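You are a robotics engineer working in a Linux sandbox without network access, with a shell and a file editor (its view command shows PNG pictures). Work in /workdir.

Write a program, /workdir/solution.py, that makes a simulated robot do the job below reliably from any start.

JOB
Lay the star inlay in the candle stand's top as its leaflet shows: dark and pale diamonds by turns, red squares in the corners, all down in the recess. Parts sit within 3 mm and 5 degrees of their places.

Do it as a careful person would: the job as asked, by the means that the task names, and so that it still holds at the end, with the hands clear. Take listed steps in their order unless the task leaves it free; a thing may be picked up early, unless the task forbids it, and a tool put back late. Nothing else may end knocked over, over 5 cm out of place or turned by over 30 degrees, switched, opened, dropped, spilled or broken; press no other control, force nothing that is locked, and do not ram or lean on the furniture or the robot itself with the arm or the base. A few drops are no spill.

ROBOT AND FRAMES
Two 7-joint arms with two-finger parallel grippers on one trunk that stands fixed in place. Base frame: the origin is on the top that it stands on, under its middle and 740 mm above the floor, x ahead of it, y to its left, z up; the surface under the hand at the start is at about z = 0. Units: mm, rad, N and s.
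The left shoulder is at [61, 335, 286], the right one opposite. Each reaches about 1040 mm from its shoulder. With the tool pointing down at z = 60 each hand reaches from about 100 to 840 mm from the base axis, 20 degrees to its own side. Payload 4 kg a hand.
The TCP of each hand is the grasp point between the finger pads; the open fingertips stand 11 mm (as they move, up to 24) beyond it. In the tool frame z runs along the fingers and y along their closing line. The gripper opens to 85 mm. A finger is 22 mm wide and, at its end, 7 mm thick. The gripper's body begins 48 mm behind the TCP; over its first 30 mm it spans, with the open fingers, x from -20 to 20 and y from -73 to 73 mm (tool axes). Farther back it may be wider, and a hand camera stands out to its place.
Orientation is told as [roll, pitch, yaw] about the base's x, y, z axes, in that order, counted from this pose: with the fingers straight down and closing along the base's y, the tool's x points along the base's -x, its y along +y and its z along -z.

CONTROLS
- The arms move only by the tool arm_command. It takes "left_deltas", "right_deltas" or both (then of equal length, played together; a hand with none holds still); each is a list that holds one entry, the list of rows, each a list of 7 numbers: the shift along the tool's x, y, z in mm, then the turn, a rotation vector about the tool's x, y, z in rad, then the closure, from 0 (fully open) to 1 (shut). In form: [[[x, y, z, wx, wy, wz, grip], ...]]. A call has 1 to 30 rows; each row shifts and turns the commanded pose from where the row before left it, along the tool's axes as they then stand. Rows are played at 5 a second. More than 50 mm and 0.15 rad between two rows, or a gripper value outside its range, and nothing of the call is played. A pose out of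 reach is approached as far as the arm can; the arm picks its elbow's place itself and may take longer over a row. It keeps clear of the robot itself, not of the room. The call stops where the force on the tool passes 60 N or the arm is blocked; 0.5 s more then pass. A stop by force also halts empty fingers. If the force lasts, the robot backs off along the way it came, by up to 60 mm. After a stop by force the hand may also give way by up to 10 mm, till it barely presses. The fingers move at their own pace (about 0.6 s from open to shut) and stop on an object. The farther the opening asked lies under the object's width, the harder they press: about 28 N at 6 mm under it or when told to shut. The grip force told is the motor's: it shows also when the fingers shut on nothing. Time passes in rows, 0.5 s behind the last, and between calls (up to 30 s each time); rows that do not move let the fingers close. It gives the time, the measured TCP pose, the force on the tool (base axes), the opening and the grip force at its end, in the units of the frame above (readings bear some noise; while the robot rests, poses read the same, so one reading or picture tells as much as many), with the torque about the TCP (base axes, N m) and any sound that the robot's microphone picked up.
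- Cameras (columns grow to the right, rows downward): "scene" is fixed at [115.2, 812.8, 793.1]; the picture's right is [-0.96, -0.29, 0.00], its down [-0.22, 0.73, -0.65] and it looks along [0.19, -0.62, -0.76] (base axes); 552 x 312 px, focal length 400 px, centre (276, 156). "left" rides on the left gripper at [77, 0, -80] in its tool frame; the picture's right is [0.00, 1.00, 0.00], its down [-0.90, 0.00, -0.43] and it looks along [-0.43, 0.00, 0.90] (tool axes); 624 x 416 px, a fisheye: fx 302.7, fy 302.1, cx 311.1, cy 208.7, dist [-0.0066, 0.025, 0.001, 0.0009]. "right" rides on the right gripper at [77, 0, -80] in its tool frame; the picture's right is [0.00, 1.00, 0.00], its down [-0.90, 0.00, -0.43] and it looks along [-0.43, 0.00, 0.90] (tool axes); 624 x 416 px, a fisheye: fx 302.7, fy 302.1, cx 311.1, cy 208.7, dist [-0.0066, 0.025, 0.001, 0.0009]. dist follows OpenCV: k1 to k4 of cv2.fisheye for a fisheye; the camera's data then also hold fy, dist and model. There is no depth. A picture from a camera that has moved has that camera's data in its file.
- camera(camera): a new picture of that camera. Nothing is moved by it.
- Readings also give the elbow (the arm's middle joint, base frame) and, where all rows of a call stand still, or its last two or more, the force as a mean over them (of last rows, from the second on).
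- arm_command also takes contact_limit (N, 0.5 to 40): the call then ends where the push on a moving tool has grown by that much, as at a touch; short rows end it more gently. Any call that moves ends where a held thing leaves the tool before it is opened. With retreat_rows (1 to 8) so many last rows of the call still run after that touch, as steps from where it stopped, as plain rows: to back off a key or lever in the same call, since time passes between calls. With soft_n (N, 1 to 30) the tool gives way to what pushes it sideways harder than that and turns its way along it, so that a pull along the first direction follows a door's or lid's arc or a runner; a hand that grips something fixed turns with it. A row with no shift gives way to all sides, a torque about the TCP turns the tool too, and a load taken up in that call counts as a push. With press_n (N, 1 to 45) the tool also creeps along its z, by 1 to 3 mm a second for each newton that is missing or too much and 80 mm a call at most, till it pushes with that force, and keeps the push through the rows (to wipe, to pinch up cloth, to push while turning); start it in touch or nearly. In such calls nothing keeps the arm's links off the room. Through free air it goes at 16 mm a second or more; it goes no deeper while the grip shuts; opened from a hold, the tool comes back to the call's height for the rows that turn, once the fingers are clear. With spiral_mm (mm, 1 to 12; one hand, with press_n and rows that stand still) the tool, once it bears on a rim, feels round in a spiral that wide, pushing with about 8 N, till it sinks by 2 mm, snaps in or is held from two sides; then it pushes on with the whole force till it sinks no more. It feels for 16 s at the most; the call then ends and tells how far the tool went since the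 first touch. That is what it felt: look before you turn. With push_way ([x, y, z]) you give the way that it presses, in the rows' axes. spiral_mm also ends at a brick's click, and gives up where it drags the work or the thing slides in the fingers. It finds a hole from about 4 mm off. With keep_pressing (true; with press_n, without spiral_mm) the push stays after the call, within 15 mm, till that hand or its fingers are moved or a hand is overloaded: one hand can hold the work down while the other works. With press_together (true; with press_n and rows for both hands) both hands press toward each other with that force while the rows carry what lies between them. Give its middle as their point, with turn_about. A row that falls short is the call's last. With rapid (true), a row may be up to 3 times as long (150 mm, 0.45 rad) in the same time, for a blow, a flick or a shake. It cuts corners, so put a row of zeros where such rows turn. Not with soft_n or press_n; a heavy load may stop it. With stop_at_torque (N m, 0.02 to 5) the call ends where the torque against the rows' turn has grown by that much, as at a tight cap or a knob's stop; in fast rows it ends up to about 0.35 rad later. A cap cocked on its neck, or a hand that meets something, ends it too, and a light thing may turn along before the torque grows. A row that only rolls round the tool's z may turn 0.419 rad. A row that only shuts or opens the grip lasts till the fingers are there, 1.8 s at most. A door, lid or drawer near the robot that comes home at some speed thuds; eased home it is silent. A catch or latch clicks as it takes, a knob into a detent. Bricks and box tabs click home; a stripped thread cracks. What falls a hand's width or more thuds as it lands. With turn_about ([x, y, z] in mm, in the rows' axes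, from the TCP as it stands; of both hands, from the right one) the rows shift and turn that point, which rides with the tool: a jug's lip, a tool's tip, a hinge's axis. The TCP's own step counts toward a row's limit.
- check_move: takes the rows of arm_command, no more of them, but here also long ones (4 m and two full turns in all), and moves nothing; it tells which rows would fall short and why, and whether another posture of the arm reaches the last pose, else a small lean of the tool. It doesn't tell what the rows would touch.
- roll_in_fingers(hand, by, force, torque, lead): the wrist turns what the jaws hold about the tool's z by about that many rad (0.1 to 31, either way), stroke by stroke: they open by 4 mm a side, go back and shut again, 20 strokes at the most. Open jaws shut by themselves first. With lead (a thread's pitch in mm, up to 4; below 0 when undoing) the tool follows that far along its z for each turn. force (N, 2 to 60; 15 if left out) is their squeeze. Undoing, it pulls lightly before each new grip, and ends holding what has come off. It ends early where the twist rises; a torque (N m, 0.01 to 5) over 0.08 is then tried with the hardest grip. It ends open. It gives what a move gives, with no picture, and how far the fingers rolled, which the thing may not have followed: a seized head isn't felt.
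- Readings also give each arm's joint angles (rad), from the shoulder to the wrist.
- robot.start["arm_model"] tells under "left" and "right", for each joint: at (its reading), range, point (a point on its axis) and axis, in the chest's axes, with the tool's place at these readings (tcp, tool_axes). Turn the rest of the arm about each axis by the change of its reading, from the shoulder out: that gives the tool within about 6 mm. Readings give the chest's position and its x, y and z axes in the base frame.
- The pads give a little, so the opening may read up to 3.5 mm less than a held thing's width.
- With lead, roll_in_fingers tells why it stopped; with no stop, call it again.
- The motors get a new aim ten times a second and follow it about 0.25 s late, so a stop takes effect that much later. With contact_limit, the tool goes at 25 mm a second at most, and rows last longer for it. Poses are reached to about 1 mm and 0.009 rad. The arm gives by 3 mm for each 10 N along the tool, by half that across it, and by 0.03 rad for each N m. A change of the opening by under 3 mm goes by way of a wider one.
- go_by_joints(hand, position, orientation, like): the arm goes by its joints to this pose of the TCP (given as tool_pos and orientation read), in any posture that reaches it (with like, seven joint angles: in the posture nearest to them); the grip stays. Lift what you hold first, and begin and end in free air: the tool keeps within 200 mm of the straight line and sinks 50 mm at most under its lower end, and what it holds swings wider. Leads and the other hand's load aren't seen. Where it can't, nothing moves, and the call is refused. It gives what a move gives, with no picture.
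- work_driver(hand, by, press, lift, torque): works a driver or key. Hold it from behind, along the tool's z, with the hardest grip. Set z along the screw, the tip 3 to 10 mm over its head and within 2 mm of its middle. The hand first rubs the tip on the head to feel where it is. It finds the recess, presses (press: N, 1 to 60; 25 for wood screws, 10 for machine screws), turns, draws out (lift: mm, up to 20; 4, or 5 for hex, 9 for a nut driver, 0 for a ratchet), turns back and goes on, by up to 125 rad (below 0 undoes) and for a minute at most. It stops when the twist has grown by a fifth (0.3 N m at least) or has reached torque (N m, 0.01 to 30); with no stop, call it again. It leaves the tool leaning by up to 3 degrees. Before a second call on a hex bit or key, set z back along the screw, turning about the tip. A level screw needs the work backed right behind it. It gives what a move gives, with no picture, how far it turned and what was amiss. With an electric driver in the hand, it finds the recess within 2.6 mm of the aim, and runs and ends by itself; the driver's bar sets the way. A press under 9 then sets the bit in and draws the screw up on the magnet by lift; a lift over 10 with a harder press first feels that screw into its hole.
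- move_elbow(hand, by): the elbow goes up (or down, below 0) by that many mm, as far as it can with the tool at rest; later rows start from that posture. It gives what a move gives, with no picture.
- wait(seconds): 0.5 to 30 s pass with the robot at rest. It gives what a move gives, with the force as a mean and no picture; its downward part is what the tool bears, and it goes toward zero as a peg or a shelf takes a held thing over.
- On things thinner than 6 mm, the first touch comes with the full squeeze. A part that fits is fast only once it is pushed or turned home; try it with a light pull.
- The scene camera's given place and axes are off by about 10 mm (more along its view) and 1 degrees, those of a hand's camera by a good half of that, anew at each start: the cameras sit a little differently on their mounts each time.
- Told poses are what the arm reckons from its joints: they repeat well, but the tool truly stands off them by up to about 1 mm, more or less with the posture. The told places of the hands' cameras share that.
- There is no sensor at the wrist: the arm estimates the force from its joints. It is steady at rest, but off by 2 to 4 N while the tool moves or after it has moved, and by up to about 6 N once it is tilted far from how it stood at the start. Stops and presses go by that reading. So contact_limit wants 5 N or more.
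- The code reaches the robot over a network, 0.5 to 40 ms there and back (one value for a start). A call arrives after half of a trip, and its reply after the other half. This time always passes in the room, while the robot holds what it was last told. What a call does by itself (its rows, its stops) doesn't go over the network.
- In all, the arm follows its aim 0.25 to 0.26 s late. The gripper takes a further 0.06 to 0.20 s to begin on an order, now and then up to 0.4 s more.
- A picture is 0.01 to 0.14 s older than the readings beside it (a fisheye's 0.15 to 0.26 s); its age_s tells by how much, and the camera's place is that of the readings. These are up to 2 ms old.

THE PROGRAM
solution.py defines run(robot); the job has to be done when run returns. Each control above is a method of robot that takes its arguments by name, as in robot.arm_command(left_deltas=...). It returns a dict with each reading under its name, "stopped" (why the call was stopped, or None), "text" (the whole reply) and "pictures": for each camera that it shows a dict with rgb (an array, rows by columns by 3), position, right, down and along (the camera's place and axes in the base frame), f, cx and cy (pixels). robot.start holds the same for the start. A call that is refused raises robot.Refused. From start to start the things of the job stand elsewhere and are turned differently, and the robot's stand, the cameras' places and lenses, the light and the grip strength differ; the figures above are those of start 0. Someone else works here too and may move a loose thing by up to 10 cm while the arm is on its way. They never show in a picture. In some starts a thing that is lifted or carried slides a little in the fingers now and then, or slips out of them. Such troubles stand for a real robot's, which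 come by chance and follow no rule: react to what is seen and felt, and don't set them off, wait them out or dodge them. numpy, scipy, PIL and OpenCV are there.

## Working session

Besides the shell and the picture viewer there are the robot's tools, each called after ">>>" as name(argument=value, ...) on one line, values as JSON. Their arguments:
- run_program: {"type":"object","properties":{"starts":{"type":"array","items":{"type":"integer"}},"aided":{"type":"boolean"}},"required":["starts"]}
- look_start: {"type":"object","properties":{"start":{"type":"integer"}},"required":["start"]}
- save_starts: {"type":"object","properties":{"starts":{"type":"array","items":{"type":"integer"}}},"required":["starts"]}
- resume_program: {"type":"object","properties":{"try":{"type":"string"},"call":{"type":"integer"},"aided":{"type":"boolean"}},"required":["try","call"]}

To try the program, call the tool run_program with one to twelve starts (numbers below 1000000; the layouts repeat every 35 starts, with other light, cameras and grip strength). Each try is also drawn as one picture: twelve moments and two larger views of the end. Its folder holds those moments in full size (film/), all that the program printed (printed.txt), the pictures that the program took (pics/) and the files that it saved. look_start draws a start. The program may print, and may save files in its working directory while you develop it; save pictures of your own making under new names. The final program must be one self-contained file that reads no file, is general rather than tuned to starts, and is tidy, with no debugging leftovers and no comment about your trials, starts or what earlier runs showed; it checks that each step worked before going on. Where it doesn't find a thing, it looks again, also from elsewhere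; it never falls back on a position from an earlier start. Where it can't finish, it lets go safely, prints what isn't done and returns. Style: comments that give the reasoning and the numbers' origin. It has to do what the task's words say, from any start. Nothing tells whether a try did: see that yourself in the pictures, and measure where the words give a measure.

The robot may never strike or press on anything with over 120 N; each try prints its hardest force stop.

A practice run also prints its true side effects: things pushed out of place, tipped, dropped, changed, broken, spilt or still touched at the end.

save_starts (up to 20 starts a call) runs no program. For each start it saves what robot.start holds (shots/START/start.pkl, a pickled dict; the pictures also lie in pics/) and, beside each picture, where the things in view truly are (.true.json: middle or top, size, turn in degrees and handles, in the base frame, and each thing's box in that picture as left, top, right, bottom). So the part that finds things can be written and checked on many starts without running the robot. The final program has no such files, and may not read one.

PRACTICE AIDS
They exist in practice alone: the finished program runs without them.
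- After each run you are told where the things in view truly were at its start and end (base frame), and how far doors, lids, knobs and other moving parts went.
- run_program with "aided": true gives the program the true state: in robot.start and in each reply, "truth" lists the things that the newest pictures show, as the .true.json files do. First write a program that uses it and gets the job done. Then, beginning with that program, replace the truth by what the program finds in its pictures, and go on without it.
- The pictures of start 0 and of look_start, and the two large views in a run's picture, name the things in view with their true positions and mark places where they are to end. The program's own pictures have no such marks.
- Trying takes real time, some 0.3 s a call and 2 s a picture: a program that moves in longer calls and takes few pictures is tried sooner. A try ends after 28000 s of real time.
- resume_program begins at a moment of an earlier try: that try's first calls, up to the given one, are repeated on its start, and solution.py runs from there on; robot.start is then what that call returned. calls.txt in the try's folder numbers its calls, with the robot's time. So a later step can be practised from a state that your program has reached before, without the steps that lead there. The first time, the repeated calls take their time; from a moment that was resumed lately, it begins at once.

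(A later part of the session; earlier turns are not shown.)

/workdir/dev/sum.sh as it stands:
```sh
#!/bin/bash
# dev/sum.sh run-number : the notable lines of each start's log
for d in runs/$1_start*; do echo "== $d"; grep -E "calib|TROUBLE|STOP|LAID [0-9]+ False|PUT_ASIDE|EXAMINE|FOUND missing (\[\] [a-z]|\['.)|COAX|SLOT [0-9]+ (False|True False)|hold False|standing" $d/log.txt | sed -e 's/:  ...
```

>>> run_program(starts=[36,37,40,41,42,43])

```text
start 36: the program ran to its end; ended at 681 s after 444 calls; force stops 0; side effects: none; picture: runs/023_start36/film.png
truly, at the start (base frame, mm): candle stand top middle [256.0, 205.0, 14.0], turned 168.0 degrees; walnut diamond middle [153.0, 402.0, 7.0], turned -89.0 degrees; holly diamond middle [271.0, 380.0, 7.0], turned -176.0 degrees; walnut diamond middle [365.0, 397.0, 7.0], turned -47.0 degrees; holly diamond middle [390.0, 479.0, 7.0], turned -7.0 degrees; walnut diamond middle [201.0, 27.0, 7.0], turned 9.0 degrees; holly diamond middle [138.0, -86.0, 7.0], turned -120.0 degrees; walnut diamond middle [263.0, -59.0, 7.0], turned 163.0 degrees; holly diamond middle [355.0, 21.0, 7.0], turned 167.0 degrees; padauk square middle [541.0, 492.0, 7.0], turned 24.0 degrees; padauk square middle [456.0, 416.0, 7.0], turned 103.0 degrees; padauk square middle [474.0, -8.0, 7.0], turned -97.0 degrees; padauk square middle [399.0, -44.0, 7.0], turned -88.0 degrees; retaining ring middle [347.0, -165.0, 12.0], turned -90.0 degrees; fluid nozzle middle [273.0, -135.0, 11.0], turned -90.0 degrees; inlay leaflet middle [621.0, 208.0, 133.0], turned -91.0 degrees
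truly, at the end (base frame, mm): candle stand top middle [256.0, 206.0, 14.0], turned 168.0 degrees; walnut diamond middle [249.0, 245.0, 26.0], turned -77.0 degrees; holly diamond middle [224.0, 227.0, 26.0], turned 146.0 degrees; walnut diamond middle [264.0, 166.0, 26.0], turned -79.0 degrees; holly diamond middle [279.0, 237.0, 26.0], turned 56.0 degrees; walnut diamond middle [217.0, 198.0, 26.0], turned 11.0 degrees; holly diamond middle [236.0, 175.0, 26.0], turned -125.0 degrees; walnut diamond middle [295.0, 213.0, 26.0], turned -169.0 degrees; holly diamond middle [289.0, 184.0, 26.0], turned 145.0 degrees; padauk square middle [216.0, 265.0, 26.0], turned 168.0 degrees; padauk square middle [296.0, 145.0, 26.0], turned 78.0 degrees; padauk square middle [196.0, 166.0, 26.0], turned -102.0 degrees; padauk square middle [317.0, 246.0, 26.0], turned -12.0 degrees; inlay leaflet middle [621.0, 208.0, 133.0], turned -91.0 degrees; fluid nozzle middle [273.0, -135.0, 11.0], turned -90.0 degrees; air baffle middle [205.0, -135.0, 5.0], turned -90.0 degrees
truly, parts that move: right pull-out support slides from 0 (shut) to 260 (open) mm: 0 at the start, 0 to 0 on the way, 0 at the end
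Looking again: the fingers missed a red square.
The star is laid.
END t=680 cpu=80 laid 12 views 95 mem 232

start 37: the program ran to its end; ended at 563 s after 379 calls; force stops 0; side effects: none; picture: runs/023_start37/film.png
truly, at the start (base frame, mm): candle stand top middle [340.0, 195.0, 14.0], turned -90.0 degrees; walnut diamond middle [233.0, 450.0, 7.0], turned 6.0 degrees; holly diamond middle [164.0, 379.0, 7.0], turned 34.0 degrees; walnut diamond middle [348.0, 413.0, 7.0], turned 96.0 degrees; holly diamond middle [411.0, 496.0, 7.0], turned -104.0 degrees; walnut diamond middle [118.0, 31.0, 7.0], turned -1.0 degrees; holly diamond middle [205.0, -38.0, 7.0], turned -175.0 degrees; walnut diamond middle [305.0, -74.0, 7.0], turned 20.0 degrees; holly diamond middle [304.0, 20.0, 7.0], turned 170.0 degrees; padauk square middle [521.0, 469.0, 7.0], turned -153.0 degrees; padauk square middle [434.0, 399.0, 7.0], turned -78.0 degrees; padauk square middle [453.0, 26.0, 7.0], turned 155.0 degrees; padauk square middle [490.0, -119.0, 7.0], turned -7.0 degrees; inlay leaflet middle [616.0, 170.0, 133.0], turned -91.0 degrees; retaining ring middle [347.0, -165.0, 12.0], turned -90.0 degrees; fluid nozzle middle [273.0, -135.0, 11.0], turned -90.0 degrees
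truly, at the end (base frame, mm): candle stand top middle [340.0, 194.0, 14.0], turned -90.0 degrees; walnut diamond middle [326.0, 230.0, 26.0], turned -67.0 degrees; holly diamond middle [304.0, 210.0, 26.0], turned -23.0 degrees; walnut diamond middle [355.0, 157.0, 26.0], turned 113.0 degrees; holly diamond middle [356.0, 230.0, 26.0], turned -112.0 degrees; walnut diamond middle [303.0, 180.0, 26.0], turned 22.0 degrees; holly diamond middle [325.0, 159.0, 26.0], turned -112.0 degrees; walnut diamond middle [376.0, 209.0, 26.0], turned 23.0 degrees; holly diamond middle [376.0, 179.0, 26.0], turned 157.0 degrees; padauk square middle [289.0, 246.0, 26.0], turned 0.0 degrees; padauk square middle [391.0, 245.0, 26.0], turned -90.0 degrees; padauk square middle [391.0, 143.0, 26.0], turned 180.0 degrees; padauk square middle [289.0, 144.0, 26.0], turned -90.0 degrees; inlay leaflet middle [616.0, 170.0, 133.0], turned -91.0 degrees; fluid nozzle middle [273.0, -135.0, 11.0], turned -90.0 degrees; air baffle middle [205.0, -135.0, 5.0], turned -90.0 degrees
truly, parts that move: right pull-out support slides from 0 (shut) to 260 (open) mm: 0 at the start, 0 to 0 on the way, 0 at the end
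The star is laid.
END t=563 cpu=59 laid 12 views 79 mem 229

start 40: the program ran to its end; ended at 490 s after 341 calls; force stops 0; side effects: none; picture: runs/023_start40/film.png
truly, at the start (base frame, mm): candle stand top middle [333.0, 493.0, 14.0], turned -91.0 degrees; walnut diamond middle [165.0, 715.0, 7.0], turned -179.0 degrees; holly diamond middle [148.0, 638.0, 7.0], turned 59.0 degrees; walnut diamond middle [303.0, 690.0, 7.0], turned 174.0 degrees; holly diamond middle [378.0, 773.0, 7.0], turned 133.0 degrees; walnut diamond middle [161.0, 436.0, 7.0], turned 51.0 degrees; holly diamond middle [286.0, 234.0, 7.0], turned 125.0 degrees; walnut diamond middle [387.0, 264.0, 7.0], turned 88.0 degrees; holly diamond middle [306.0, 316.0, 7.0], turned 1.0 degrees; padauk square middle [496.0, 752.0, 7.0], turned 154.0 degrees; padauk square middle [409.0, 691.0, 7.0], turned -69.0 degrees; padauk square middle [452.0, 318.0, 7.0], turned -89.0 degrees; padauk square middle [447.0, 212.0, 7.0], turned -10.0 degrees; retaining ring middle [347.0, 135.0, 12.0], turned -90.0 degrees; air cap middle [283.0, 92.0, 18.0], turned -90.0 degrees; head gasket middle [205.0, 92.0, 18.0], turned -90.0 degrees
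truly, at the end (base frame, mm): candle stand top middle [333.0, 493.0, 14.0], turned -91.0 degrees; walnut diamond middle [318.0, 530.0, 26.0], turned 112.0 degrees; holly diamond middle [348.0, 528.0, 26.0], turned 67.0 degrees; walnut diamond middle [370.0, 507.0, 26.0], turned -157.0 degrees; holly diamond middle [369.0, 477.0, 26.0], turned 157.0 degrees; walnut diamond middle [296.0, 477.0, 26.0], turned 22.0 degrees; holly diamond middle [299.0, 508.0, 26.0], turned 156.0 degrees; walnut diamond middle [348.0, 456.0, 26.0], turned 111.0 degrees; holly diamond middle [318.0, 457.0, 26.0], turned 65.0 degrees; padauk square middle [281.0, 442.0, 26.0], turned 89.0 degrees; padauk square middle [385.0, 543.0, 26.0], turned -91.0 degrees; padauk square middle [383.0, 441.0, 26.0], turned -91.0 degrees; padauk square middle [283.0, 545.0, 26.0], turned -1.0 degrees; inlay leaflet middle [619.0, 489.0, 133.0], turned -88.0 degrees; fluid nozzle middle [273.0, 165.0, 11.0], turned -90.0 degrees; air baffle middle [205.0, 165.0, 5.0], turned -90.0 degrees
truly, parts that move: right pull-out support slides from 0 (shut) to 260 (open) mm: 0 at the start, 0 to 0 on the way, 0 at the end
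The star is laid.
END t=490 cpu=50 laid 12 views 75 mem 231

start 41: the program ran to its end; ended at 651 s after 434 calls; force stops 0; side effects: none; picture: runs/023_start41/film.png
truly, at the start (base frame, mm): candle stand top middle [374.0, 186.0, 14.0], turned -87.0 degrees; walnut diamond middle [150.0, 425.0, 7.0], turned -98.0 degrees; holly diamond middle [244.0, 373.0, 7.0], turned -7.0 degrees; walnut diamond middle [343.0, 394.0, 7.0], turned -4.0 degrees; holly diamond middle [394.0, 487.0, 7.0], turned -7.0 degrees; walnut diamond middle [70.0, 123.0, 7.0], turned -95.0 degrees; holly diamond middle [258.0, -47.0, 7.0], turned 136.0 degrees; walnut diamond middle [462.0, -112.0, 7.0], turned 144.0 degrees; holly diamond middle [369.0, 16.0, 7.0], turned -11.0 degrees; padauk square middle [585.0, 467.0, 7.0], turned 100.0 degrees; padauk square middle [468.0, 421.0, 7.0], turned -102.0 degrees; padauk square middle [453.0, 26.0, 7.0], turned -99.0 degrees; padauk square middle [456.0, -37.0, 7.0], turned -96.0 degrees; retaining ring middle [347.0, -165.0, 12.0], turned -90.0 degrees; right pull-out support middle [399.0, 612.0, -54.0], slid to 0.0 (shut 0.0, open 260.0); fluid nozzle middle [273.0, -135.0, 11.0], turned -90.0 degrees
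truly, at the end (base frame, mm): candle stand top middle [374.0, 186.0, 14.0], turned -87.0 degrees; walnut diamond middle [392.0, 150.0, 26.0], turned -64.0 degrees; holly diamond middle [387.0, 223.0, 26.0], turned -109.0 degrees; walnut diamond middle [357.0, 221.0, 26.0], turned -64.0 degrees; holly diamond middle [360.0, 149.0, 26.0], turned -109.0 degrees; walnut diamond middle [338.0, 168.0, 26.0], turned 26.0 degrees; holly diamond middle [338.0, 199.0, 26.0], turned 161.0 degrees; walnut diamond middle [411.0, 203.0, 26.0], turned -154.0 degrees; holly diamond middle [411.0, 172.0, 26.0], turned -19.0 degrees; padauk square middle [321.0, 234.0, 26.0], turned 93.0 degrees; padauk square middle [326.0, 132.0, 26.0], turned -177.0 degrees; padauk square middle [423.0, 240.0, 26.0], turned -87.0 degrees; padauk square middle [428.0, 137.0, 26.0], turned -87.0 degrees; inlay leaflet middle [617.0, 179.0, 133.0], turned -88.0 degrees; fluid nozzle middle [273.0, -135.0, 11.0], turned -90.0 degrees; retaining ring middle [347.0, -165.0, 12.0], turned -90.0 degrees
truly, parts that move: right pull-out support slides from 0 (shut) to 260 (open) mm: 0 at the start, 0 to 0 on the way, 0 at the end
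Looking again: the fingers missed a red square.
Looking again: the left arm was stopped: stopped (left hand): the held thing left the tool; the commanded pose is now the measured one.
The star is laid.
END t=651 cpu=83 laid 12 views 94 mem 232

start 42: the program ran to its end; ended at 809 s after 492 calls; force stops 0; side effects: none; picture: runs/023_start42/film.png
truly, at the start (base frame, mm): candle stand top middle [224.0, 501.0, 14.0], turned 88.0 degrees; walnut diamond middle [66.0, 627.0, 7.0], turned 97.0 degrees; holly diamond middle [256.0, 717.0, 7.0], turned -12.0 degrees; walnut diamond middle [361.0, 662.0, 7.0], turned 8.0 degrees; holly diamond middle [389.0, 751.0, 7.0], turned 70.0 degrees; walnut diamond middle [231.0, 279.0, 7.0], turned -7.0 degrees; holly diamond middle [136.0, 226.0, 7.0], turned 179.0 degrees; walnut diamond middle [348.0, 222.0, 7.0], turned 77.0 degrees; holly diamond middle [370.0, 299.0, 7.0], turned 4.0 degrees; padauk square middle [487.0, 753.0, 7.0], turned 59.0 degrees; padauk square middle [466.0, 663.0, 7.0], turned -90.0 degrees; padauk square middle [459.0, 294.0, 7.0], turned 93.0 degrees; padauk square middle [443.0, 157.0, 7.0], turned -29.0 degrees; inlay leaflet middle [619.0, 495.0, 133.0], turned -90.0 degrees; retaining ring middle [347.0, 135.0, 12.0], turned -90.0 degrees; air cap middle [283.0, 92.0, 18.0], turned -90.0 degrees
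truly, at the end (base frame, mm): candle stand top middle [225.0, 501.0, 14.0], turned 88.0 degrees; walnut diamond middle [211.0, 539.0, 26.0], turned 110.0 degrees; holly diamond middle [241.0, 536.0, 26.0], turned -116.0 degrees; walnut diamond middle [262.0, 515.0, 26.0], turned 21.0 degrees; holly diamond middle [189.0, 518.0, 26.0], turned 155.0 degrees; walnut diamond middle [188.0, 488.0, 26.0], turned 20.0 degrees; holly diamond middle [208.0, 466.0, 26.0], turned -115.0 degrees; walnut diamond middle [239.0, 464.0, 26.0], turned 111.0 degrees; holly diamond middle [259.0, 484.0, 26.0], turned -24.0 degrees; padauk square middle [175.0, 554.0, 26.0], turned -2.0 degrees; padauk square middle [274.0, 448.0, 26.0], turned 178.0 degrees; padauk square middle [278.0, 550.0, 26.0], turned -2.0 degrees; padauk square middle [172.0, 452.0, 26.0], turned 88.0 degrees; air baffle middle [205.0, 165.0, 5.0], turned -90.0 degrees; inlay leaflet middle [619.0, 495.0, 133.0], turned -90.0 degrees; retaining ring middle [347.0, 135.0, 12.0], turned -90.0 degrees
truly, parts that move: right pull-out support slides from 0 (shut) to 260 (open) mm: 0 at the start, 0 to 0 on the way, 0 at the end
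Looking again: the left arm was stopped: stopped (left hand): the held thing left the tool; the commanded pose is now the measured one.
Looking again: the left arm was stopped: stopped (left hand): the held thing left the tool; the commanded pose is now the measured one.
Looking again: the left arm was stopped: stopped (left hand): the held thing left the tool; the commanded pose is now the measured one.
The star is laid.
END t=809 cpu=97 laid 12 views 106 mem 231

start 43: the program ran to its end; ended at 845 s after 538 calls; force stops 0; side effects: none; picture: runs/023_start43/film.png
truly, at the start (base frame, mm): candle stand top middle [286.0, 514.0, 14.0], turned 87.0 degrees; walnut diamond middle [219.0, 717.0, 7.0], turned 120.0 degrees; holly diamond middle [75.0, 631.0, 7.0], turned 25.0 degrees; walnut diamond middle [316.0, 693.0, 7.0], turned 121.0 degrees; holly diamond middle [311.0, 818.0, 7.0], turned 21.0 degrees; walnut diamond middle [166.0, 341.0, 7.0], turned -14.0 degrees; holly diamond middle [222.0, 222.0, 7.0], turned 169.0 degrees; walnut diamond middle [432.0, 196.0, 7.0], turned -67.0 degrees; holly diamond middle [315.0, 297.0, 7.0], turned -10.0 degrees; padauk square middle [441.0, 793.0, 7.0], turned 145.0 degrees; padauk square middle [434.0, 716.0, 7.0], turned -28.0 degrees; padauk square middle [455.0, 315.0, 7.0], turned -62.0 degrees; padauk square middle [538.0, 201.0, 7.0], turned -125.0 degrees; air cap middle [283.0, 92.0, 18.0], turned -90.0 degrees; retaining ring middle [347.0, 135.0, 12.0], turned -90.0 degrees; head gasket middle [205.0, 92.0, 18.0], turned -90.0 degrees
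truly, at the end (base frame, mm): candle stand top middle [286.0, 514.0, 14.0], turned 87.0 degrees; walnut diamond middle [323.0, 527.0, 26.0], turned 20.0 degrees; holly diamond middle [321.0, 498.0, 26.0], turned -25.0 degrees; walnut diamond middle [272.0, 552.0, 26.0], turned 109.0 degrees; holly diamond middle [302.0, 549.0, 26.0], turned -116.0 degrees; walnut diamond middle [248.0, 500.0, 26.0], turned 19.0 degrees; holly diamond middle [251.0, 530.0, 26.0], turned 153.0 degrees; walnut diamond middle [299.0, 477.0, 26.0], turned -71.0 degrees; holly diamond middle [269.0, 479.0, 26.0], turned 64.0 degrees; padauk square middle [232.0, 466.0, 26.0], turned -93.0 degrees; padauk square middle [237.0, 568.0, 26.0], turned -3.0 degrees; padauk square middle [334.0, 460.0, 26.0], turned -93.0 degrees; padauk square middle [340.0, 563.0, 26.0], turned -93.0 degrees; inlay leaflet middle [625.0, 532.0, 133.0], turned -90.0 degrees; air baffle middle [205.0, 165.0, 5.0], turned -90.0 degrees; retaining ring middle [347.0, 135.0, 12.0], turned -90.0 degrees
truly, parts that move: right pull-out support slides from 0 (shut) to 260 (open) mm: 0 at the start, 0 to 0 on the way, 0 at the end
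Looking again: the left arm was stopped: stopped (left hand): the held thing left the tool; the commanded pose is now the measured one.
Looking again: the left arm was stopped: stopped (left hand): the held thing left the tool; the commanded pose is now the measured one.
Looking again: a red square has slid in the fingers.
Looking again: the fingers missed a red square.
Looking again: the dark diamond sits badly in the fingers.
The star is laid.
END t=845 cpu=100 laid 12 views 118 mem 229
```

```bash
cd /workdir && dev/sum.sh 023
```

```text
== runs/023_start36
  52.5 calib [ 2.35  1.47 -3.41 -3.29  0.8   3.84 -1.   -0.7  -0.99 -6.51] (255.8 204.5 23.9 y-11.6 t0.0) dis 0.29
 152.9 TROUBLE the fingers missed a red square (467.6 -8.9 30.7 y172.8 t17.9)
 170.7 EXAMINE [473.39 -10.29  12.99]
 424.8 PUT_ASIDE
== runs/023_start37
  57.6 calib [-2.04  1.48 -3.32  1.88  0.95  0.72  2.58 -2.83  0.07 -0.72] (338.4 194.6 24.2 y0.3 t0.1) dis 0.29
== runs/023_start40
  56.4 calib [-0.36  6.38 -2.67  4.95 -4.07  0.85 -0.01 -0.23  0.47 -5.54] (333.5 492.0 23.8 y-0.9 t0.1) dis 0.35
== runs/023_start41
  53.4 calib [ -4.49   6.26 -10.49  -3.37  -2.21  -1.32  -0.05  -0.88  -0.69  -3.19] (373.5 186.2 24.0 y3.3 t0.0) dis 0.18
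  84.6 TROUBLE the fingers missed a red square (454.8 -35.9 28.2 y83.4 t0.2)
 103.4 EXAMINE [456.1  -37.14  13.01]
 418.8 PUT_ASIDE
 420.9 TROUBLE the left arm was stopped: stopped (left hand): the held thing left the tool; the commanded pose is now the measured one (267.7 411.4 75.5 y-47.3 t39.9)
 440.2 EXAMINE [267.43 411.51  75.48]
== runs/023_start42
  57.9 calib [ 2.5  -3.69 -1.65  3.64  2.54 -2.36  0.88 -0.58  0.36 -6.13] (223.8 500.8 23.9 y-2.3 t0.0) dis 0.26
  89.1 TROUBLE the left arm was stopped: stopped (left hand): the held thing left the tool; the commanded pose is now the measured one (389.3 450.1 83.0 y44.5 t1.1)
 116.2 EXAMINE [389.53 449.85  82.97]
 159.7 TROUBLE the left arm was stopped: stopped (left hand): the held thing left the tool; the commanded pose is now the measured one (318.4 523.5 86.6 y-95.7 t0.4)
 175.2   standing red 0.93 (348.0 505.2 28.3 y86.5 t96.9)
 175.2   FOUND missing [] rR(348.0 505.2 28.3 y86.5 t96.9)
 198.3 TROUBLE the left arm was stopped: stopped (left hand): the held thing left the tool; the commanded pose is now the measured one (280.3 547.1 87.4 y176.5 t0.2)
 213.3   FOUND missing ['red'] r(244.0 531.9 34.9 y77.1 t5.9)
 213.3 EXAMINE [389.53 449.85  82.97]
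 234.3   standing red 0.99 (361.0 504.3 25.0 y-93.6 t86.5)
 234.3   FOUND missing [] r(244.0 531.9 34.9 y77.1 t5.9) rR(361.0 504.3 25.0 y-93.6 t86.5)
 254.6 PUT_ASIDE
 370.4 PUT_ASIDE
 391.7 EXAMINE [140. 720.   0.]
== runs/023_start43
  56.2 calib [ -0.08  -0.08  -4.1  -13.25   0.8   -4.12  -0.59  -0.06  -1.35  -4.99] (285.8 515.4 23.8 y-3.4 t0.1) dis 0.37
 132.9 TROUBLE the left arm was stopped: stopped (left hand): the held thing left the tool; the commanded pose is now the measured one (429.3 648.6 85.7 y-134.4 t0.2)
 150.8 EXAMINE [428.19 650.67  85.33]
 194.6 TROUBLE the left arm was stopped: stopped (left hand): the held thing left the tool; the commanded pose is now the measured one (402.8 401.0 84.8 y-32.9 t0.1)
 212.6 EXAMINE [402.86 400.93  84.78]
 252.0 TROUBLE a red square has slid in the fingers (332.7 458.4 86.9 y-93.5 t0.2)
 253.0 PUT_ASIDE
 264.2 STOP stopped in row 14 (left hand) (576.8 238.6 33.1 y-149.9 t0.3) [-0.7, -0.3, -1.6]
 265.7 STOP stopped in row 3 (left hand) (577.2 238.6 33.4 y-149.8 t0.4) [-0.6, -0.3, -2.2]
 311.4 TROUBLE the fingers missed a red square (580.4 240.2 28.8 y-149.6 t0.2)
 336.1 EXAMINE [581.21 240.52  12.99]
 592.9 TROUBLE the dark diamond sits badly in the fingers (200.9 348.0 86.8 y8.2 t34.1)
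 593.8 PUT_ASIDE
```

```bash
cd /workdir && cat dev/src/g_work.py
```

```text
# --------------------------------------------------------------------------------------
# What is known of the top and the parts
# --------------------------------------------------------------------------------------

def slot_poses(angle, radius, yaw):
    return [flat_pose(0, 0, 0, angle + k * np.pi / 2) @ flat_pose(radius, 0, LAID, yaw) for k in range(4)]


# The leaflet's steps in their order, as places in the top's frame. Seen from above, the dark
# diamonds point 22.5 degrees counter-clockwise from the top's axes, the pale ones 67.5.
SLOTS = ([("red", T) for T in slot_poses(np.pi / 4, GRID * (1 + np.sqrt(0.5)), np.pi / 4)]
         + [("dark", T) for T in slot_poses(EIGHTH, GRID * np.cos(EIGHTH), 0)]
         + [("pale", T) for T in slot_poses(3 * EIGHTH, GRID * np.cos(EIGHTH), 0)])

# The job allows 3 mm and 5 degrees; what is left is for the error in seeing.
IN_PLACE = 2.4
IN_LINE = np.radians(3.5)
# A part that is caught on the rim has a corner 5 too high; pictures tell that to 2 mm.
RAISED = 3.0


def alike(T, kind):
    """The poses in which a part looks the same as at T."""
    return [T @ flat_pose(0, 0, 0, yaw) for yaw in np.arange(0, 6.2, SHAPE[kind].period)]


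def nearest_alike(T, kind, to):
    return max(alike(T, kind), key=lambda each: each[:3, 0] @ to[:3, 0])


def off_slot(slot, T):
    """How far a part at T (the top's frame) lies beside this slot, is turned in it, and has its
    highest corner over a laid part's face."""
    kind, place = SLOTS[slot]
    miss = step_between(place, nearest_alike(T, kind, place))
    return np.array([length(miss[:2]), abs(miss[5]), carry(T, SHAPE[kind].vertices())[:, 2].max() - LAID])


def sits_in(slot, T):
    return (off_slot(slot, T) < (IN_PLACE, IN_LINE, RAISED)).all()


def levelled(T, z):
    return flat_pose(*T[:2, 3], z, yaw_of(T))


def seen_at(z, T, eye):
    """The level pose at height z that lies on the line of sight to T."""
    return flat_pose(*(eye + (T[:3, 3] - eye) * (eye[2] - z) / (eye[2] - T[2, 3])), yaw_of(T))


def apart(A, B):
    return length((A - B)[:2, 3])


class Part:
    """A loose part. doubt is that of its place. A rough pose comes from patches of colour, not
    from edges. looks counts the close looks that it has been given."""

    def __init__(self, kind, T, doubt=np.inf, rough=False):
        self.kind, self.T, self.doubt, self.rough, self.looks = kind, T, doubt, rough, 0


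class Work:
    """The top's pose, the loose parts (base frame) and the laid ones (the top's frame)."""

    def __init__(self):
        self.top, self.loose, self.laid = None, [], {}
        self.felt = set()           # the slots whose parts the fingers know to be down
        self.bar = 0.76             # the share of edges and colour that makes a sighting a part

    def bodies(self, but=None):
        return ([(SHAPE[part.kind], part.T) for part in self.loose if part is not but]
                + [(SHAPE[SLOTS[slot][0]], self.top @ T) for slot, T in self.laid.items() if slot != but])

    def missing(self, kinds=SHAPE):
        known = [part.kind for part in self.loose] + [SLOTS[slot][0] for slot in self.laid]
        return [kind for kind in kinds if known.count(kind) < 4]

    def kin(self, kind, but=None):
        """The bodies of the known parts of a kind."""
        return ([(SHAPE[kind], part.T) for part in self.loose if part.kind == kind and part is not but]
                + [(SHAPE[kind], self.top @ T) for slot, T in self.laid.items() if SLOTS[slot][0] == kind])

    def on_top(self, T, margin=0.0):
        return TOP.outside(carry(inverse(self.top), T[:3, 3])) < margin

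    def ground(self, xy):
        """The height of the bench or of the top at these places."""
        return RIM_HEIGHT * (TOP.outside((xy - self.top[:2, 3]) @ self.top[:2, :2]) < 0)

    def slot_under(self, part):
        """The open slot that a loose part has all but reached, if any."""
        T = inverse(self.top) @ part.T
        return next((slot for slot, (kind, _) in enumerate(SLOTS) if kind == part.kind and slot not in self.laid
                     and (off_slot(slot, T) < (8, 0.2, THICKNESS + 4)).all()), None)

    def find_top(self, view):
        """Looks for the top anywhere in the picture. True if it is found."""
        score, T = spot_top(view)
        if score < 0.12:
            return False
        # The star looks the same after a quarter turn, but the laid parts keep their numbers.
        if self.top is not None:
            T = nearest_alike(T, "red", self.top)
        before, self.top, fits = self.top, T, []
        # Till the camera is calibrated, the top may seem to lie some 15 mm too high or too low.
        for z in (T if before is None else before)[2, 3] + np.array([0, 8, -8, 16, -16]):
            fit = Fit(seen_at(z, T, view.camera[:3, 3]))
            for _ in range(2):
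                fit = fit_top(view, fit.T, (20, 20, 8, 0.02, 0.02, 0.1), self.bodies(),
                              [flat_spans(12, 0.12), flat_spans(3, 0.03)])
            if fit.good(0.5, 4.0) and fit.count >= 30:
                fits.append(fit)
                if fit.support > 0.75:
                    break
        self.top = max(fits, key=lambda fit: fit.support).T if fits else before
        return bool(fits)

    def track_top(self, view):
        """Measures the top anew near where it was. True if it is seen there."""
        for searches in ([flat_spans(2, 0.01)], [flat_spans(12, 0.1), flat_spans(3, 0.02)]):
            fit = fit_top(view, levelled(self.top, RIM_HEIGHT), (5, 5, 1.0, 0.003, 0.003, 0.05), self.bodies(), searches)
            if fit.good(0.6) and fit.count >= 24:
                self.top = fit.T
                return True
        return False

    def track_laid(self, view):
        """Measures the laid parts anew, as each newcomer may nudge its neighbours. Only their
        free edges count: along a neighbour, the shadow in the joint would pass for dark wood."""
        def free_edges(view, T):
            edges = part_edges(view, SLOTS[slot][0], T, others, sunk=True)
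            beside = carry(T, edges.points + 2.5 * edges.normals)
            for shape, other in others:
                free = shape.outside(carry(inverse(other), beside)) > 0
                edges, beside = edges.where(free), beside[free]
            return edges

        for slot, T in self.laid.items():
            others = self.bodies(but=slot)
            fit = fit_pose([view], free_edges, self.top @ T, (0.4, 0.4, 0.02, 1e-3, 1e-3, 0.012))
            if fit.good(0.6):
                self.laid[slot] = inverse(self.top) @ fit.T

    def fit_laid(self, views, slot, T):
        """Fits a part as lying down in its slot, near T (the top's frame)."""
        return fit_part(views, SLOTS[slot][0], self.top @ levelled(T, LAID), (1, 1, 0.02, 1e-3, 1e-3, 0.03),
                        self.bodies(but=slot), [flat_spans(1.5, 0.04)], sunk=True)

    def confirm_laid(self, view, slot):
        """Whether a part that was just laid shows where it was put. One picture can't tell its
        height, but one that isn't down seems to lie off its place."""
        expected = self.top @ self.laid[slot]
        colour = face_likeness([view], SLOTS[slot][0], expected, self.bodies(but=slot))
        fit = self.fit_laid([view], slot, self.laid[slot])
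        T = inverse(self.top) @ fit.T
        if (colour or 0) > 0.6 and fit.good(0.4) and apart(fit.T, expected) < 1.6 and sits_in(slot, T):
            self.laid[slot] = T
            return True
        return False

    def check_slot(self, views, slot):
        """Books a slot as filled or as open, by pictures from several sides. False if a part
        that was laid there still shows, but doesn't seem to sit."""
        kind, known = SLOTS[slot][0], slot in self.laid
        T, others = self.laid.get(slot, SLOTS[slot][1]), self.bodies(but=slot)
        colour = face_likeness(views, kind, self.top @ T, others)
        # An empty slot has its neighbours' edges round it, so only a missing part is sought there.
        if colour is None or not (known or self.missing([kind])):
            return True
        # The shadows in the joints mislead the fit; but a part that is down, with all its
        # neighbours round it, has no room to be out of place.
        down = slot in self.felt
        if colour > 0.6 and down and all(other in self.laid for other, (_, place) in enumerate(SLOTS)
                                         if apart(place, SLOTS[slot][1]) < GRID):
            return True
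        self.laid.pop(slot, None)
        self.felt.discard(slot)
        if colour > 0.6:
            flat = self.fit_laid(views, slot, T)
            free = fit_part(views, kind, flat.T, (3, 3, 3, 0.1, 0.1, 0.03), others, sunk=True)
            T = inverse(self.top) @ flat.T
            if (flat.good(0.45 if known else 0.6) and sits_in(slot, T)
                    and (down or off_slot(slot, inverse(self.top) @ free.T)[2] < RAISED)):
                self.laid[slot] = T
                self.felt |= {slot} if down else set()
        return slot in self.laid or not known or colour <= 0.6

    def measure(self, view, part, bar):
        """Fits a loose part in one picture, at about the height and lean that it is known to have.
        None if its edges and its patch of colour, taken together, agree less than the bar asks;
        the leaflet's corners and the like have a pale part's edges, but their colour runs on."""
        sunk = self.on_top(part.T)
        guess, others = part.T, self.bodies(but=part)
        if not sunk:
            others.append((TOP, raised(self.top, -RECESS_DEPTH)))
        if tilt_of(guess) < 0.02 and guess[2, 3] < THICKNESS + PAD + 1:
            ring, outward = SHAPE[part.kind].outline(6, z=-THICKNESS)
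            bench, pad = ground_shares(view, carry(guess, ring + 14 * outward))
            guess = levelled(guess, THICKNESS + PAD * pad / max(bench + pad, 0.1))
        height, lean = (0.15, 0.004) if tilt_of(guess) < 0.02 else (1.0, 0.04)
        fit = fit_part([view], part.kind, guess, (8, 8, height, lean, lean, 0.2), others,
                       [flat_spans(7, 0.15), flat_spans(2, 0.04)], sunk)
        if not fit.good(0.4, 3.0):
            return None
        match = None if sunk else patch_match(view, view.unhidden(self.kin(part.kind, part)), part.kind, fit.T)
        return fit if (fit.support if match is None else (fit.support + match) / 2) >= bar else None

    def notice(self, view):
        """Brings the list of parts that lie flat on the bench up to date with a picture."""
        for part in list(self.loose):
            # A part is gone from where its own colour would have to show, but the bench does.
            face = carry(part.T, 0.35 * SHAPE[part.kind].vertices()[:4])
            if apart(part.T, view.camera) < view.camera[2, 3] and view.sees(face).all():
                tone = view.sample(view.tone, view.project(face))
                if (likeness(tone, "bench") + likeness(tone, "pad")).min() > 0.5:
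                    self.loose.remove(part)
        for kind, guess in spot_parts(view, self.top):
            known = next((part for part in self.loose if part.kind == kind and apart(part.T, guess) < 24), None)
            if self.on_top(guess) or (known and (known.rough or tilt_of(known.T) > 0.05)):
                continue
            self.loose = [each for each in self.loose if each is not known]
            fit = self.measure(view, Part(kind, levelled(guess, THICKNESS)), self.bar)
            if fit is not None:
                known = known or Part(kind, fit.T)
                if fit.spread[:2].max() < known.doubt or apart(fit.T, known.T) > 8:
                    known.T, known.doubt = nearest_alike(fit.T, kind, known.T), fit.spread[:2].max()
            if known is not None:
                self.loose.append(known)

    def fit_fallen(self, views, kind, guess, eye):
        """Fits a part that was spotted from the eye and may have fallen in any way: into the
        recess, on the rim, on other parts, aslant on any of these or against the top's side."""
        levels = [RIM_HEIGHT + z for z in (LAID, THICKNESS, LAID + THICKNESS) if self.on_top(guess, 20)]
        levels += [z for z in (THICKNESS, 2 * THICKNESS) if not self.on_top(guess, -20)]
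        searches = [flat_spans(6, 0.15), (0, 0, 4, 0.4, 0.25, 0), flat_spans(2, 0.05), (0, 0, 2, 0.15, 0.1, 0)]
        fits = [fit_part(views, kind, seen_at(z, guess, eye), (8, 8, 6, 0.4, 0.4, 0.2), (), searches, sunk=True)
                for z in levels + [1.5 * THICKNESS]]
        fit = max(fits, key=lambda fit: fit.count * fit.support)
        for z in levels:
            # On the bench there is nothing low to lie aslant on, so a small lean is only an error.
            if np.abs(carry(fit.T, SHAPE[kind].vertices()[:4])[:, 2] - z).max() < (4 if z == THICKNESS else 1.8):
                return fit_part(views, kind, levelled(fit.T, z), (2, 2, 0.02, 1e-3, 1e-3, 0.05), sunk=True)
        return fit

    def find_fallen(self, views, place, radius):
        """Finds missing parts near a place, however they lie, in pictures from several sides."""
        def near(T):
            return length(T[:2, 3] - place[:2]) < radius

        self.loose = [part for part in self.loose if not near(part.T) or tilt_of(part.T) < 0.05]
        for view in views:
            self.notice(view)
        # From one side a part that stands on edge can look like one that lies flat.
        for part in [part for part in self.loose if near(part.T) and not self.on_top(part.T)]:
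            sights = [(view, view.unhidden(self.kin(part.kind, part))) for view in views]
            if -1 < mean_match(sights, part.kind, part.T) < 0.7:
                self.loose.remove(part)
        for kind in self.missing():
            known, fits = self.kin(kind), []
            for view in views:
                for guess in [T for each, T in spot_parts(view, self.top, 0.4) if each == kind and near(T)]:
                    if not any(apart(T, guess) < 12 for T in [T for _, T in known] + [fit.T for fit in fits]):
                        fit = self.fit_fallen(views, kind, guess, view.camera[:3, 3])
                        if fit.good(0.55, 2.0) and all(length((T - fit.T)[:3, 3]) > 8 for _, T in known):
                            fits.append(fit)
            fit = max(fits, key=lambda fit: fit.support, default=None)
            if fit is None or fit.support < 0.8:
                match, T = fit_standing(views, kind, place, radius, self.ground, known)
                sights = [(view, view.unhidden(known)) for view in views]
                if match > 0.65 and (fit is None or match > mean_match(sights, kind, fit.T) + 0.05):
                    self.loose.append(Part(kind, T, rough=True))
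                    continue
            if fit is not None:
                self.loose.append(Part(kind, fit.T, 0.0))

    def review(self, views):
        """Tells from pictures taken from several sides which slots are filled, and where parts
        lie loose on the top or against it."""
        self.loose = [part for part in self.loose if not self.on_top(part.T)]
        before = dict(self.laid)
        for slot in range(len(SLOTS)):
            self.check_slot(views, slot)
        self.find_fallen(views, self.top[:3, 3], 175)
        # A laid part may have been taken for gone because a fallen one hides it. One that shows
        # in its slot but fits nowhere counts as loose, and is left to the fingertips to judge.
        for slot, T in before.items():
            kind = SLOTS[slot][0]
            if slot not in self.laid and not any(apart(own, self.top @ T) < 20 for _, own in self.kin(kind)):
                self.laid[slot] = T
                if not self.check_slot(views, slot):
                    self.loose.append(Part(kind, self.top @ T, 0.0))

    def seat(self, slot):
        """Where in its slot a part is to go (the top's frame). The cells leave 0.6 mm between
        parts, less than the arm can be sure of. So squares go right into their corners and
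        dark diamonds a little outward, which about doubles the play round the pale ones;
        those go into the middle of the gap that is seen between their neighbours."""
        kind, place = SLOTS[slot]
        outward, wanted = {"red": (0.8, 0.2), "dark": (1.3, 0.35), "pale": (0.0, 1.6)}[kind]
        place = pose(outward * unit(place[:3, 3] * (1, 1, 0))) @ place
        outline = SHAPE[kind].outline(2, 0.15)[0]

        def misses(step):
            points = carry(place @ flat_pose(*step[:2], 0, step[2] / 30), outline)
            # A pale diamond falls past the wall unguided, so it keeps a bit farther from that.
            gap = inside_recess(points) - 0.25 * (kind == "pale")
            for other, T in self.laid.items():
                gap = np.minimum(gap, SHAPE[SLOTS[other][0]].outside(carry(inverse(T), points)))
            return np.r_[np.maximum(0, wanted - gap), 0.2 * step]

        step = optimize.least_squares(misses, np.zeros(3)).x
        return place @ flat_pose(*step[:2], 0, step[2] / 30)
```

```bash
cd /workdir && awk '$1>245 && $1<360' runs/023_start43/log.txt | cut -c1-190 | grep -v -E "SLOT|top True"
```

```text
 246.4 look 29 tool (431.9 394.3 30.0 y-139.2 t0.2) w 41.1
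 246.4   hold True moved [-0.56  0.64 -0.02] sup 0.93 n28 at [ 3.52  0.54 15.09] bias [-0.   -1.19 -0.  ]
 246.4   picked 3 w 41.1 35.4
 252.0 look 30 tool (332.7 458.4 86.9 y-93.5 t0.2) w 41.1
 252.0   kept 0.00
 252.0 TROUBLE a red square has slid in the fingers (332.7 458.4 86.9 y-93.5 t0.2)
 252.0 RECOVER
 253.0 PUT_ASIDE
 253.0   via [[470.0, 156.0, 84.0], [577.0, 239.0, 84.0]]
 259.4 look 31 tool (576.4 239.5 83.3 y-150.0 t0.5) w 41.1
 264.2 STOP stopped in row 14 (left hand): the force on the tool changed by as much as was asked; the commanded pose now lies on the row's line, as far along as the tool got (576.8 238.6 33.
 265.7 STOP stopped in row 3 (left hand): the force on the tool changed by as much as was asked; the commanded pose now lies on the row's line, as far along as the tool got (577.2 238.6 33.4
 268.7 look 32 tool (576.6 238.5 83.0 y-149.8 t0.4) w 55.2
 268.7 INSPECT
 270.2   via [[471.0, 160.0, 112.0], [288.0, 515.0, 129.0]]
 280.4 look 33 tool (287.7 515.6 129.6 y131.2 t5.7) w 85.1
 285.5 look 34 tool (287.2 517.8 128.8 y-148.7 t5.7) w 85.1
 291.0 look 35 tool (284.2 517.2 128.7 y-57.8 t5.5) w 85.1
 291.0   FOUND missing [] 
 291.0 SEEK
 291.0 PLAN red (581.2 240.5 13.0 y30.4 t0.0) slot 3 cost 1.0 tilt 0 open 52 q [ 0.17  0.75  0.    1.51 -0.    0.88 -0.7 ]
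 297.5   via [[474.0, 165.0, 112.0], [581.0, 241.0, 83.0]]
 305.2 look 36 tool (580.0 241.1 83.4 y-149.6 t0.2) w 52.4
 311.4 TROUBLE the fingers missed a red square (580.4 240.2 28.8 y-149.6 t0.2)
 311.4 RECOVER
 312.3 INSPECT
 314.9   via [[475.0, 162.0, 115.0], [287.0, 514.0, 129.0]]
 325.4 look 37 tool (287.2 515.2 128.6 y124.2 t5.9) w 85.1
 330.3 look 38 tool (286.4 517.2 128.8 y-162.1 t6.0) w 85.1
 336.1 look 39 tool (284.2 517.2 128.1 y-65.2 t5.6) w 85.1
 336.1   FOUND missing [] 
 336.1 EXAMINE [581.21 240.52  12.99]
 339.9   via [[471.0, 158.0, 142.0], [578.0, 232.0, 142.0]]
 347.9 look 40 tool (577.3 233.0 142.6 y-110.1 t5.7) w 85.1
 353.8 look 41 tool (600.3 240.3 141.6 y176.7 t5.9) w 85.1
 359.4 look 42 tool (581.5 221.8 141.5 y88.8 t5.9) w 85.1
 359.4   FOUND missing [] 
 359.4 SEEK
 359.4 PLAN red (497.7 238.5 13.0 y29.0 t0.0) slot 3 cost 0.9 tilt 0 open 52 q [0.21 0.61 0.   1.81 0.   0.72 0.86]
```

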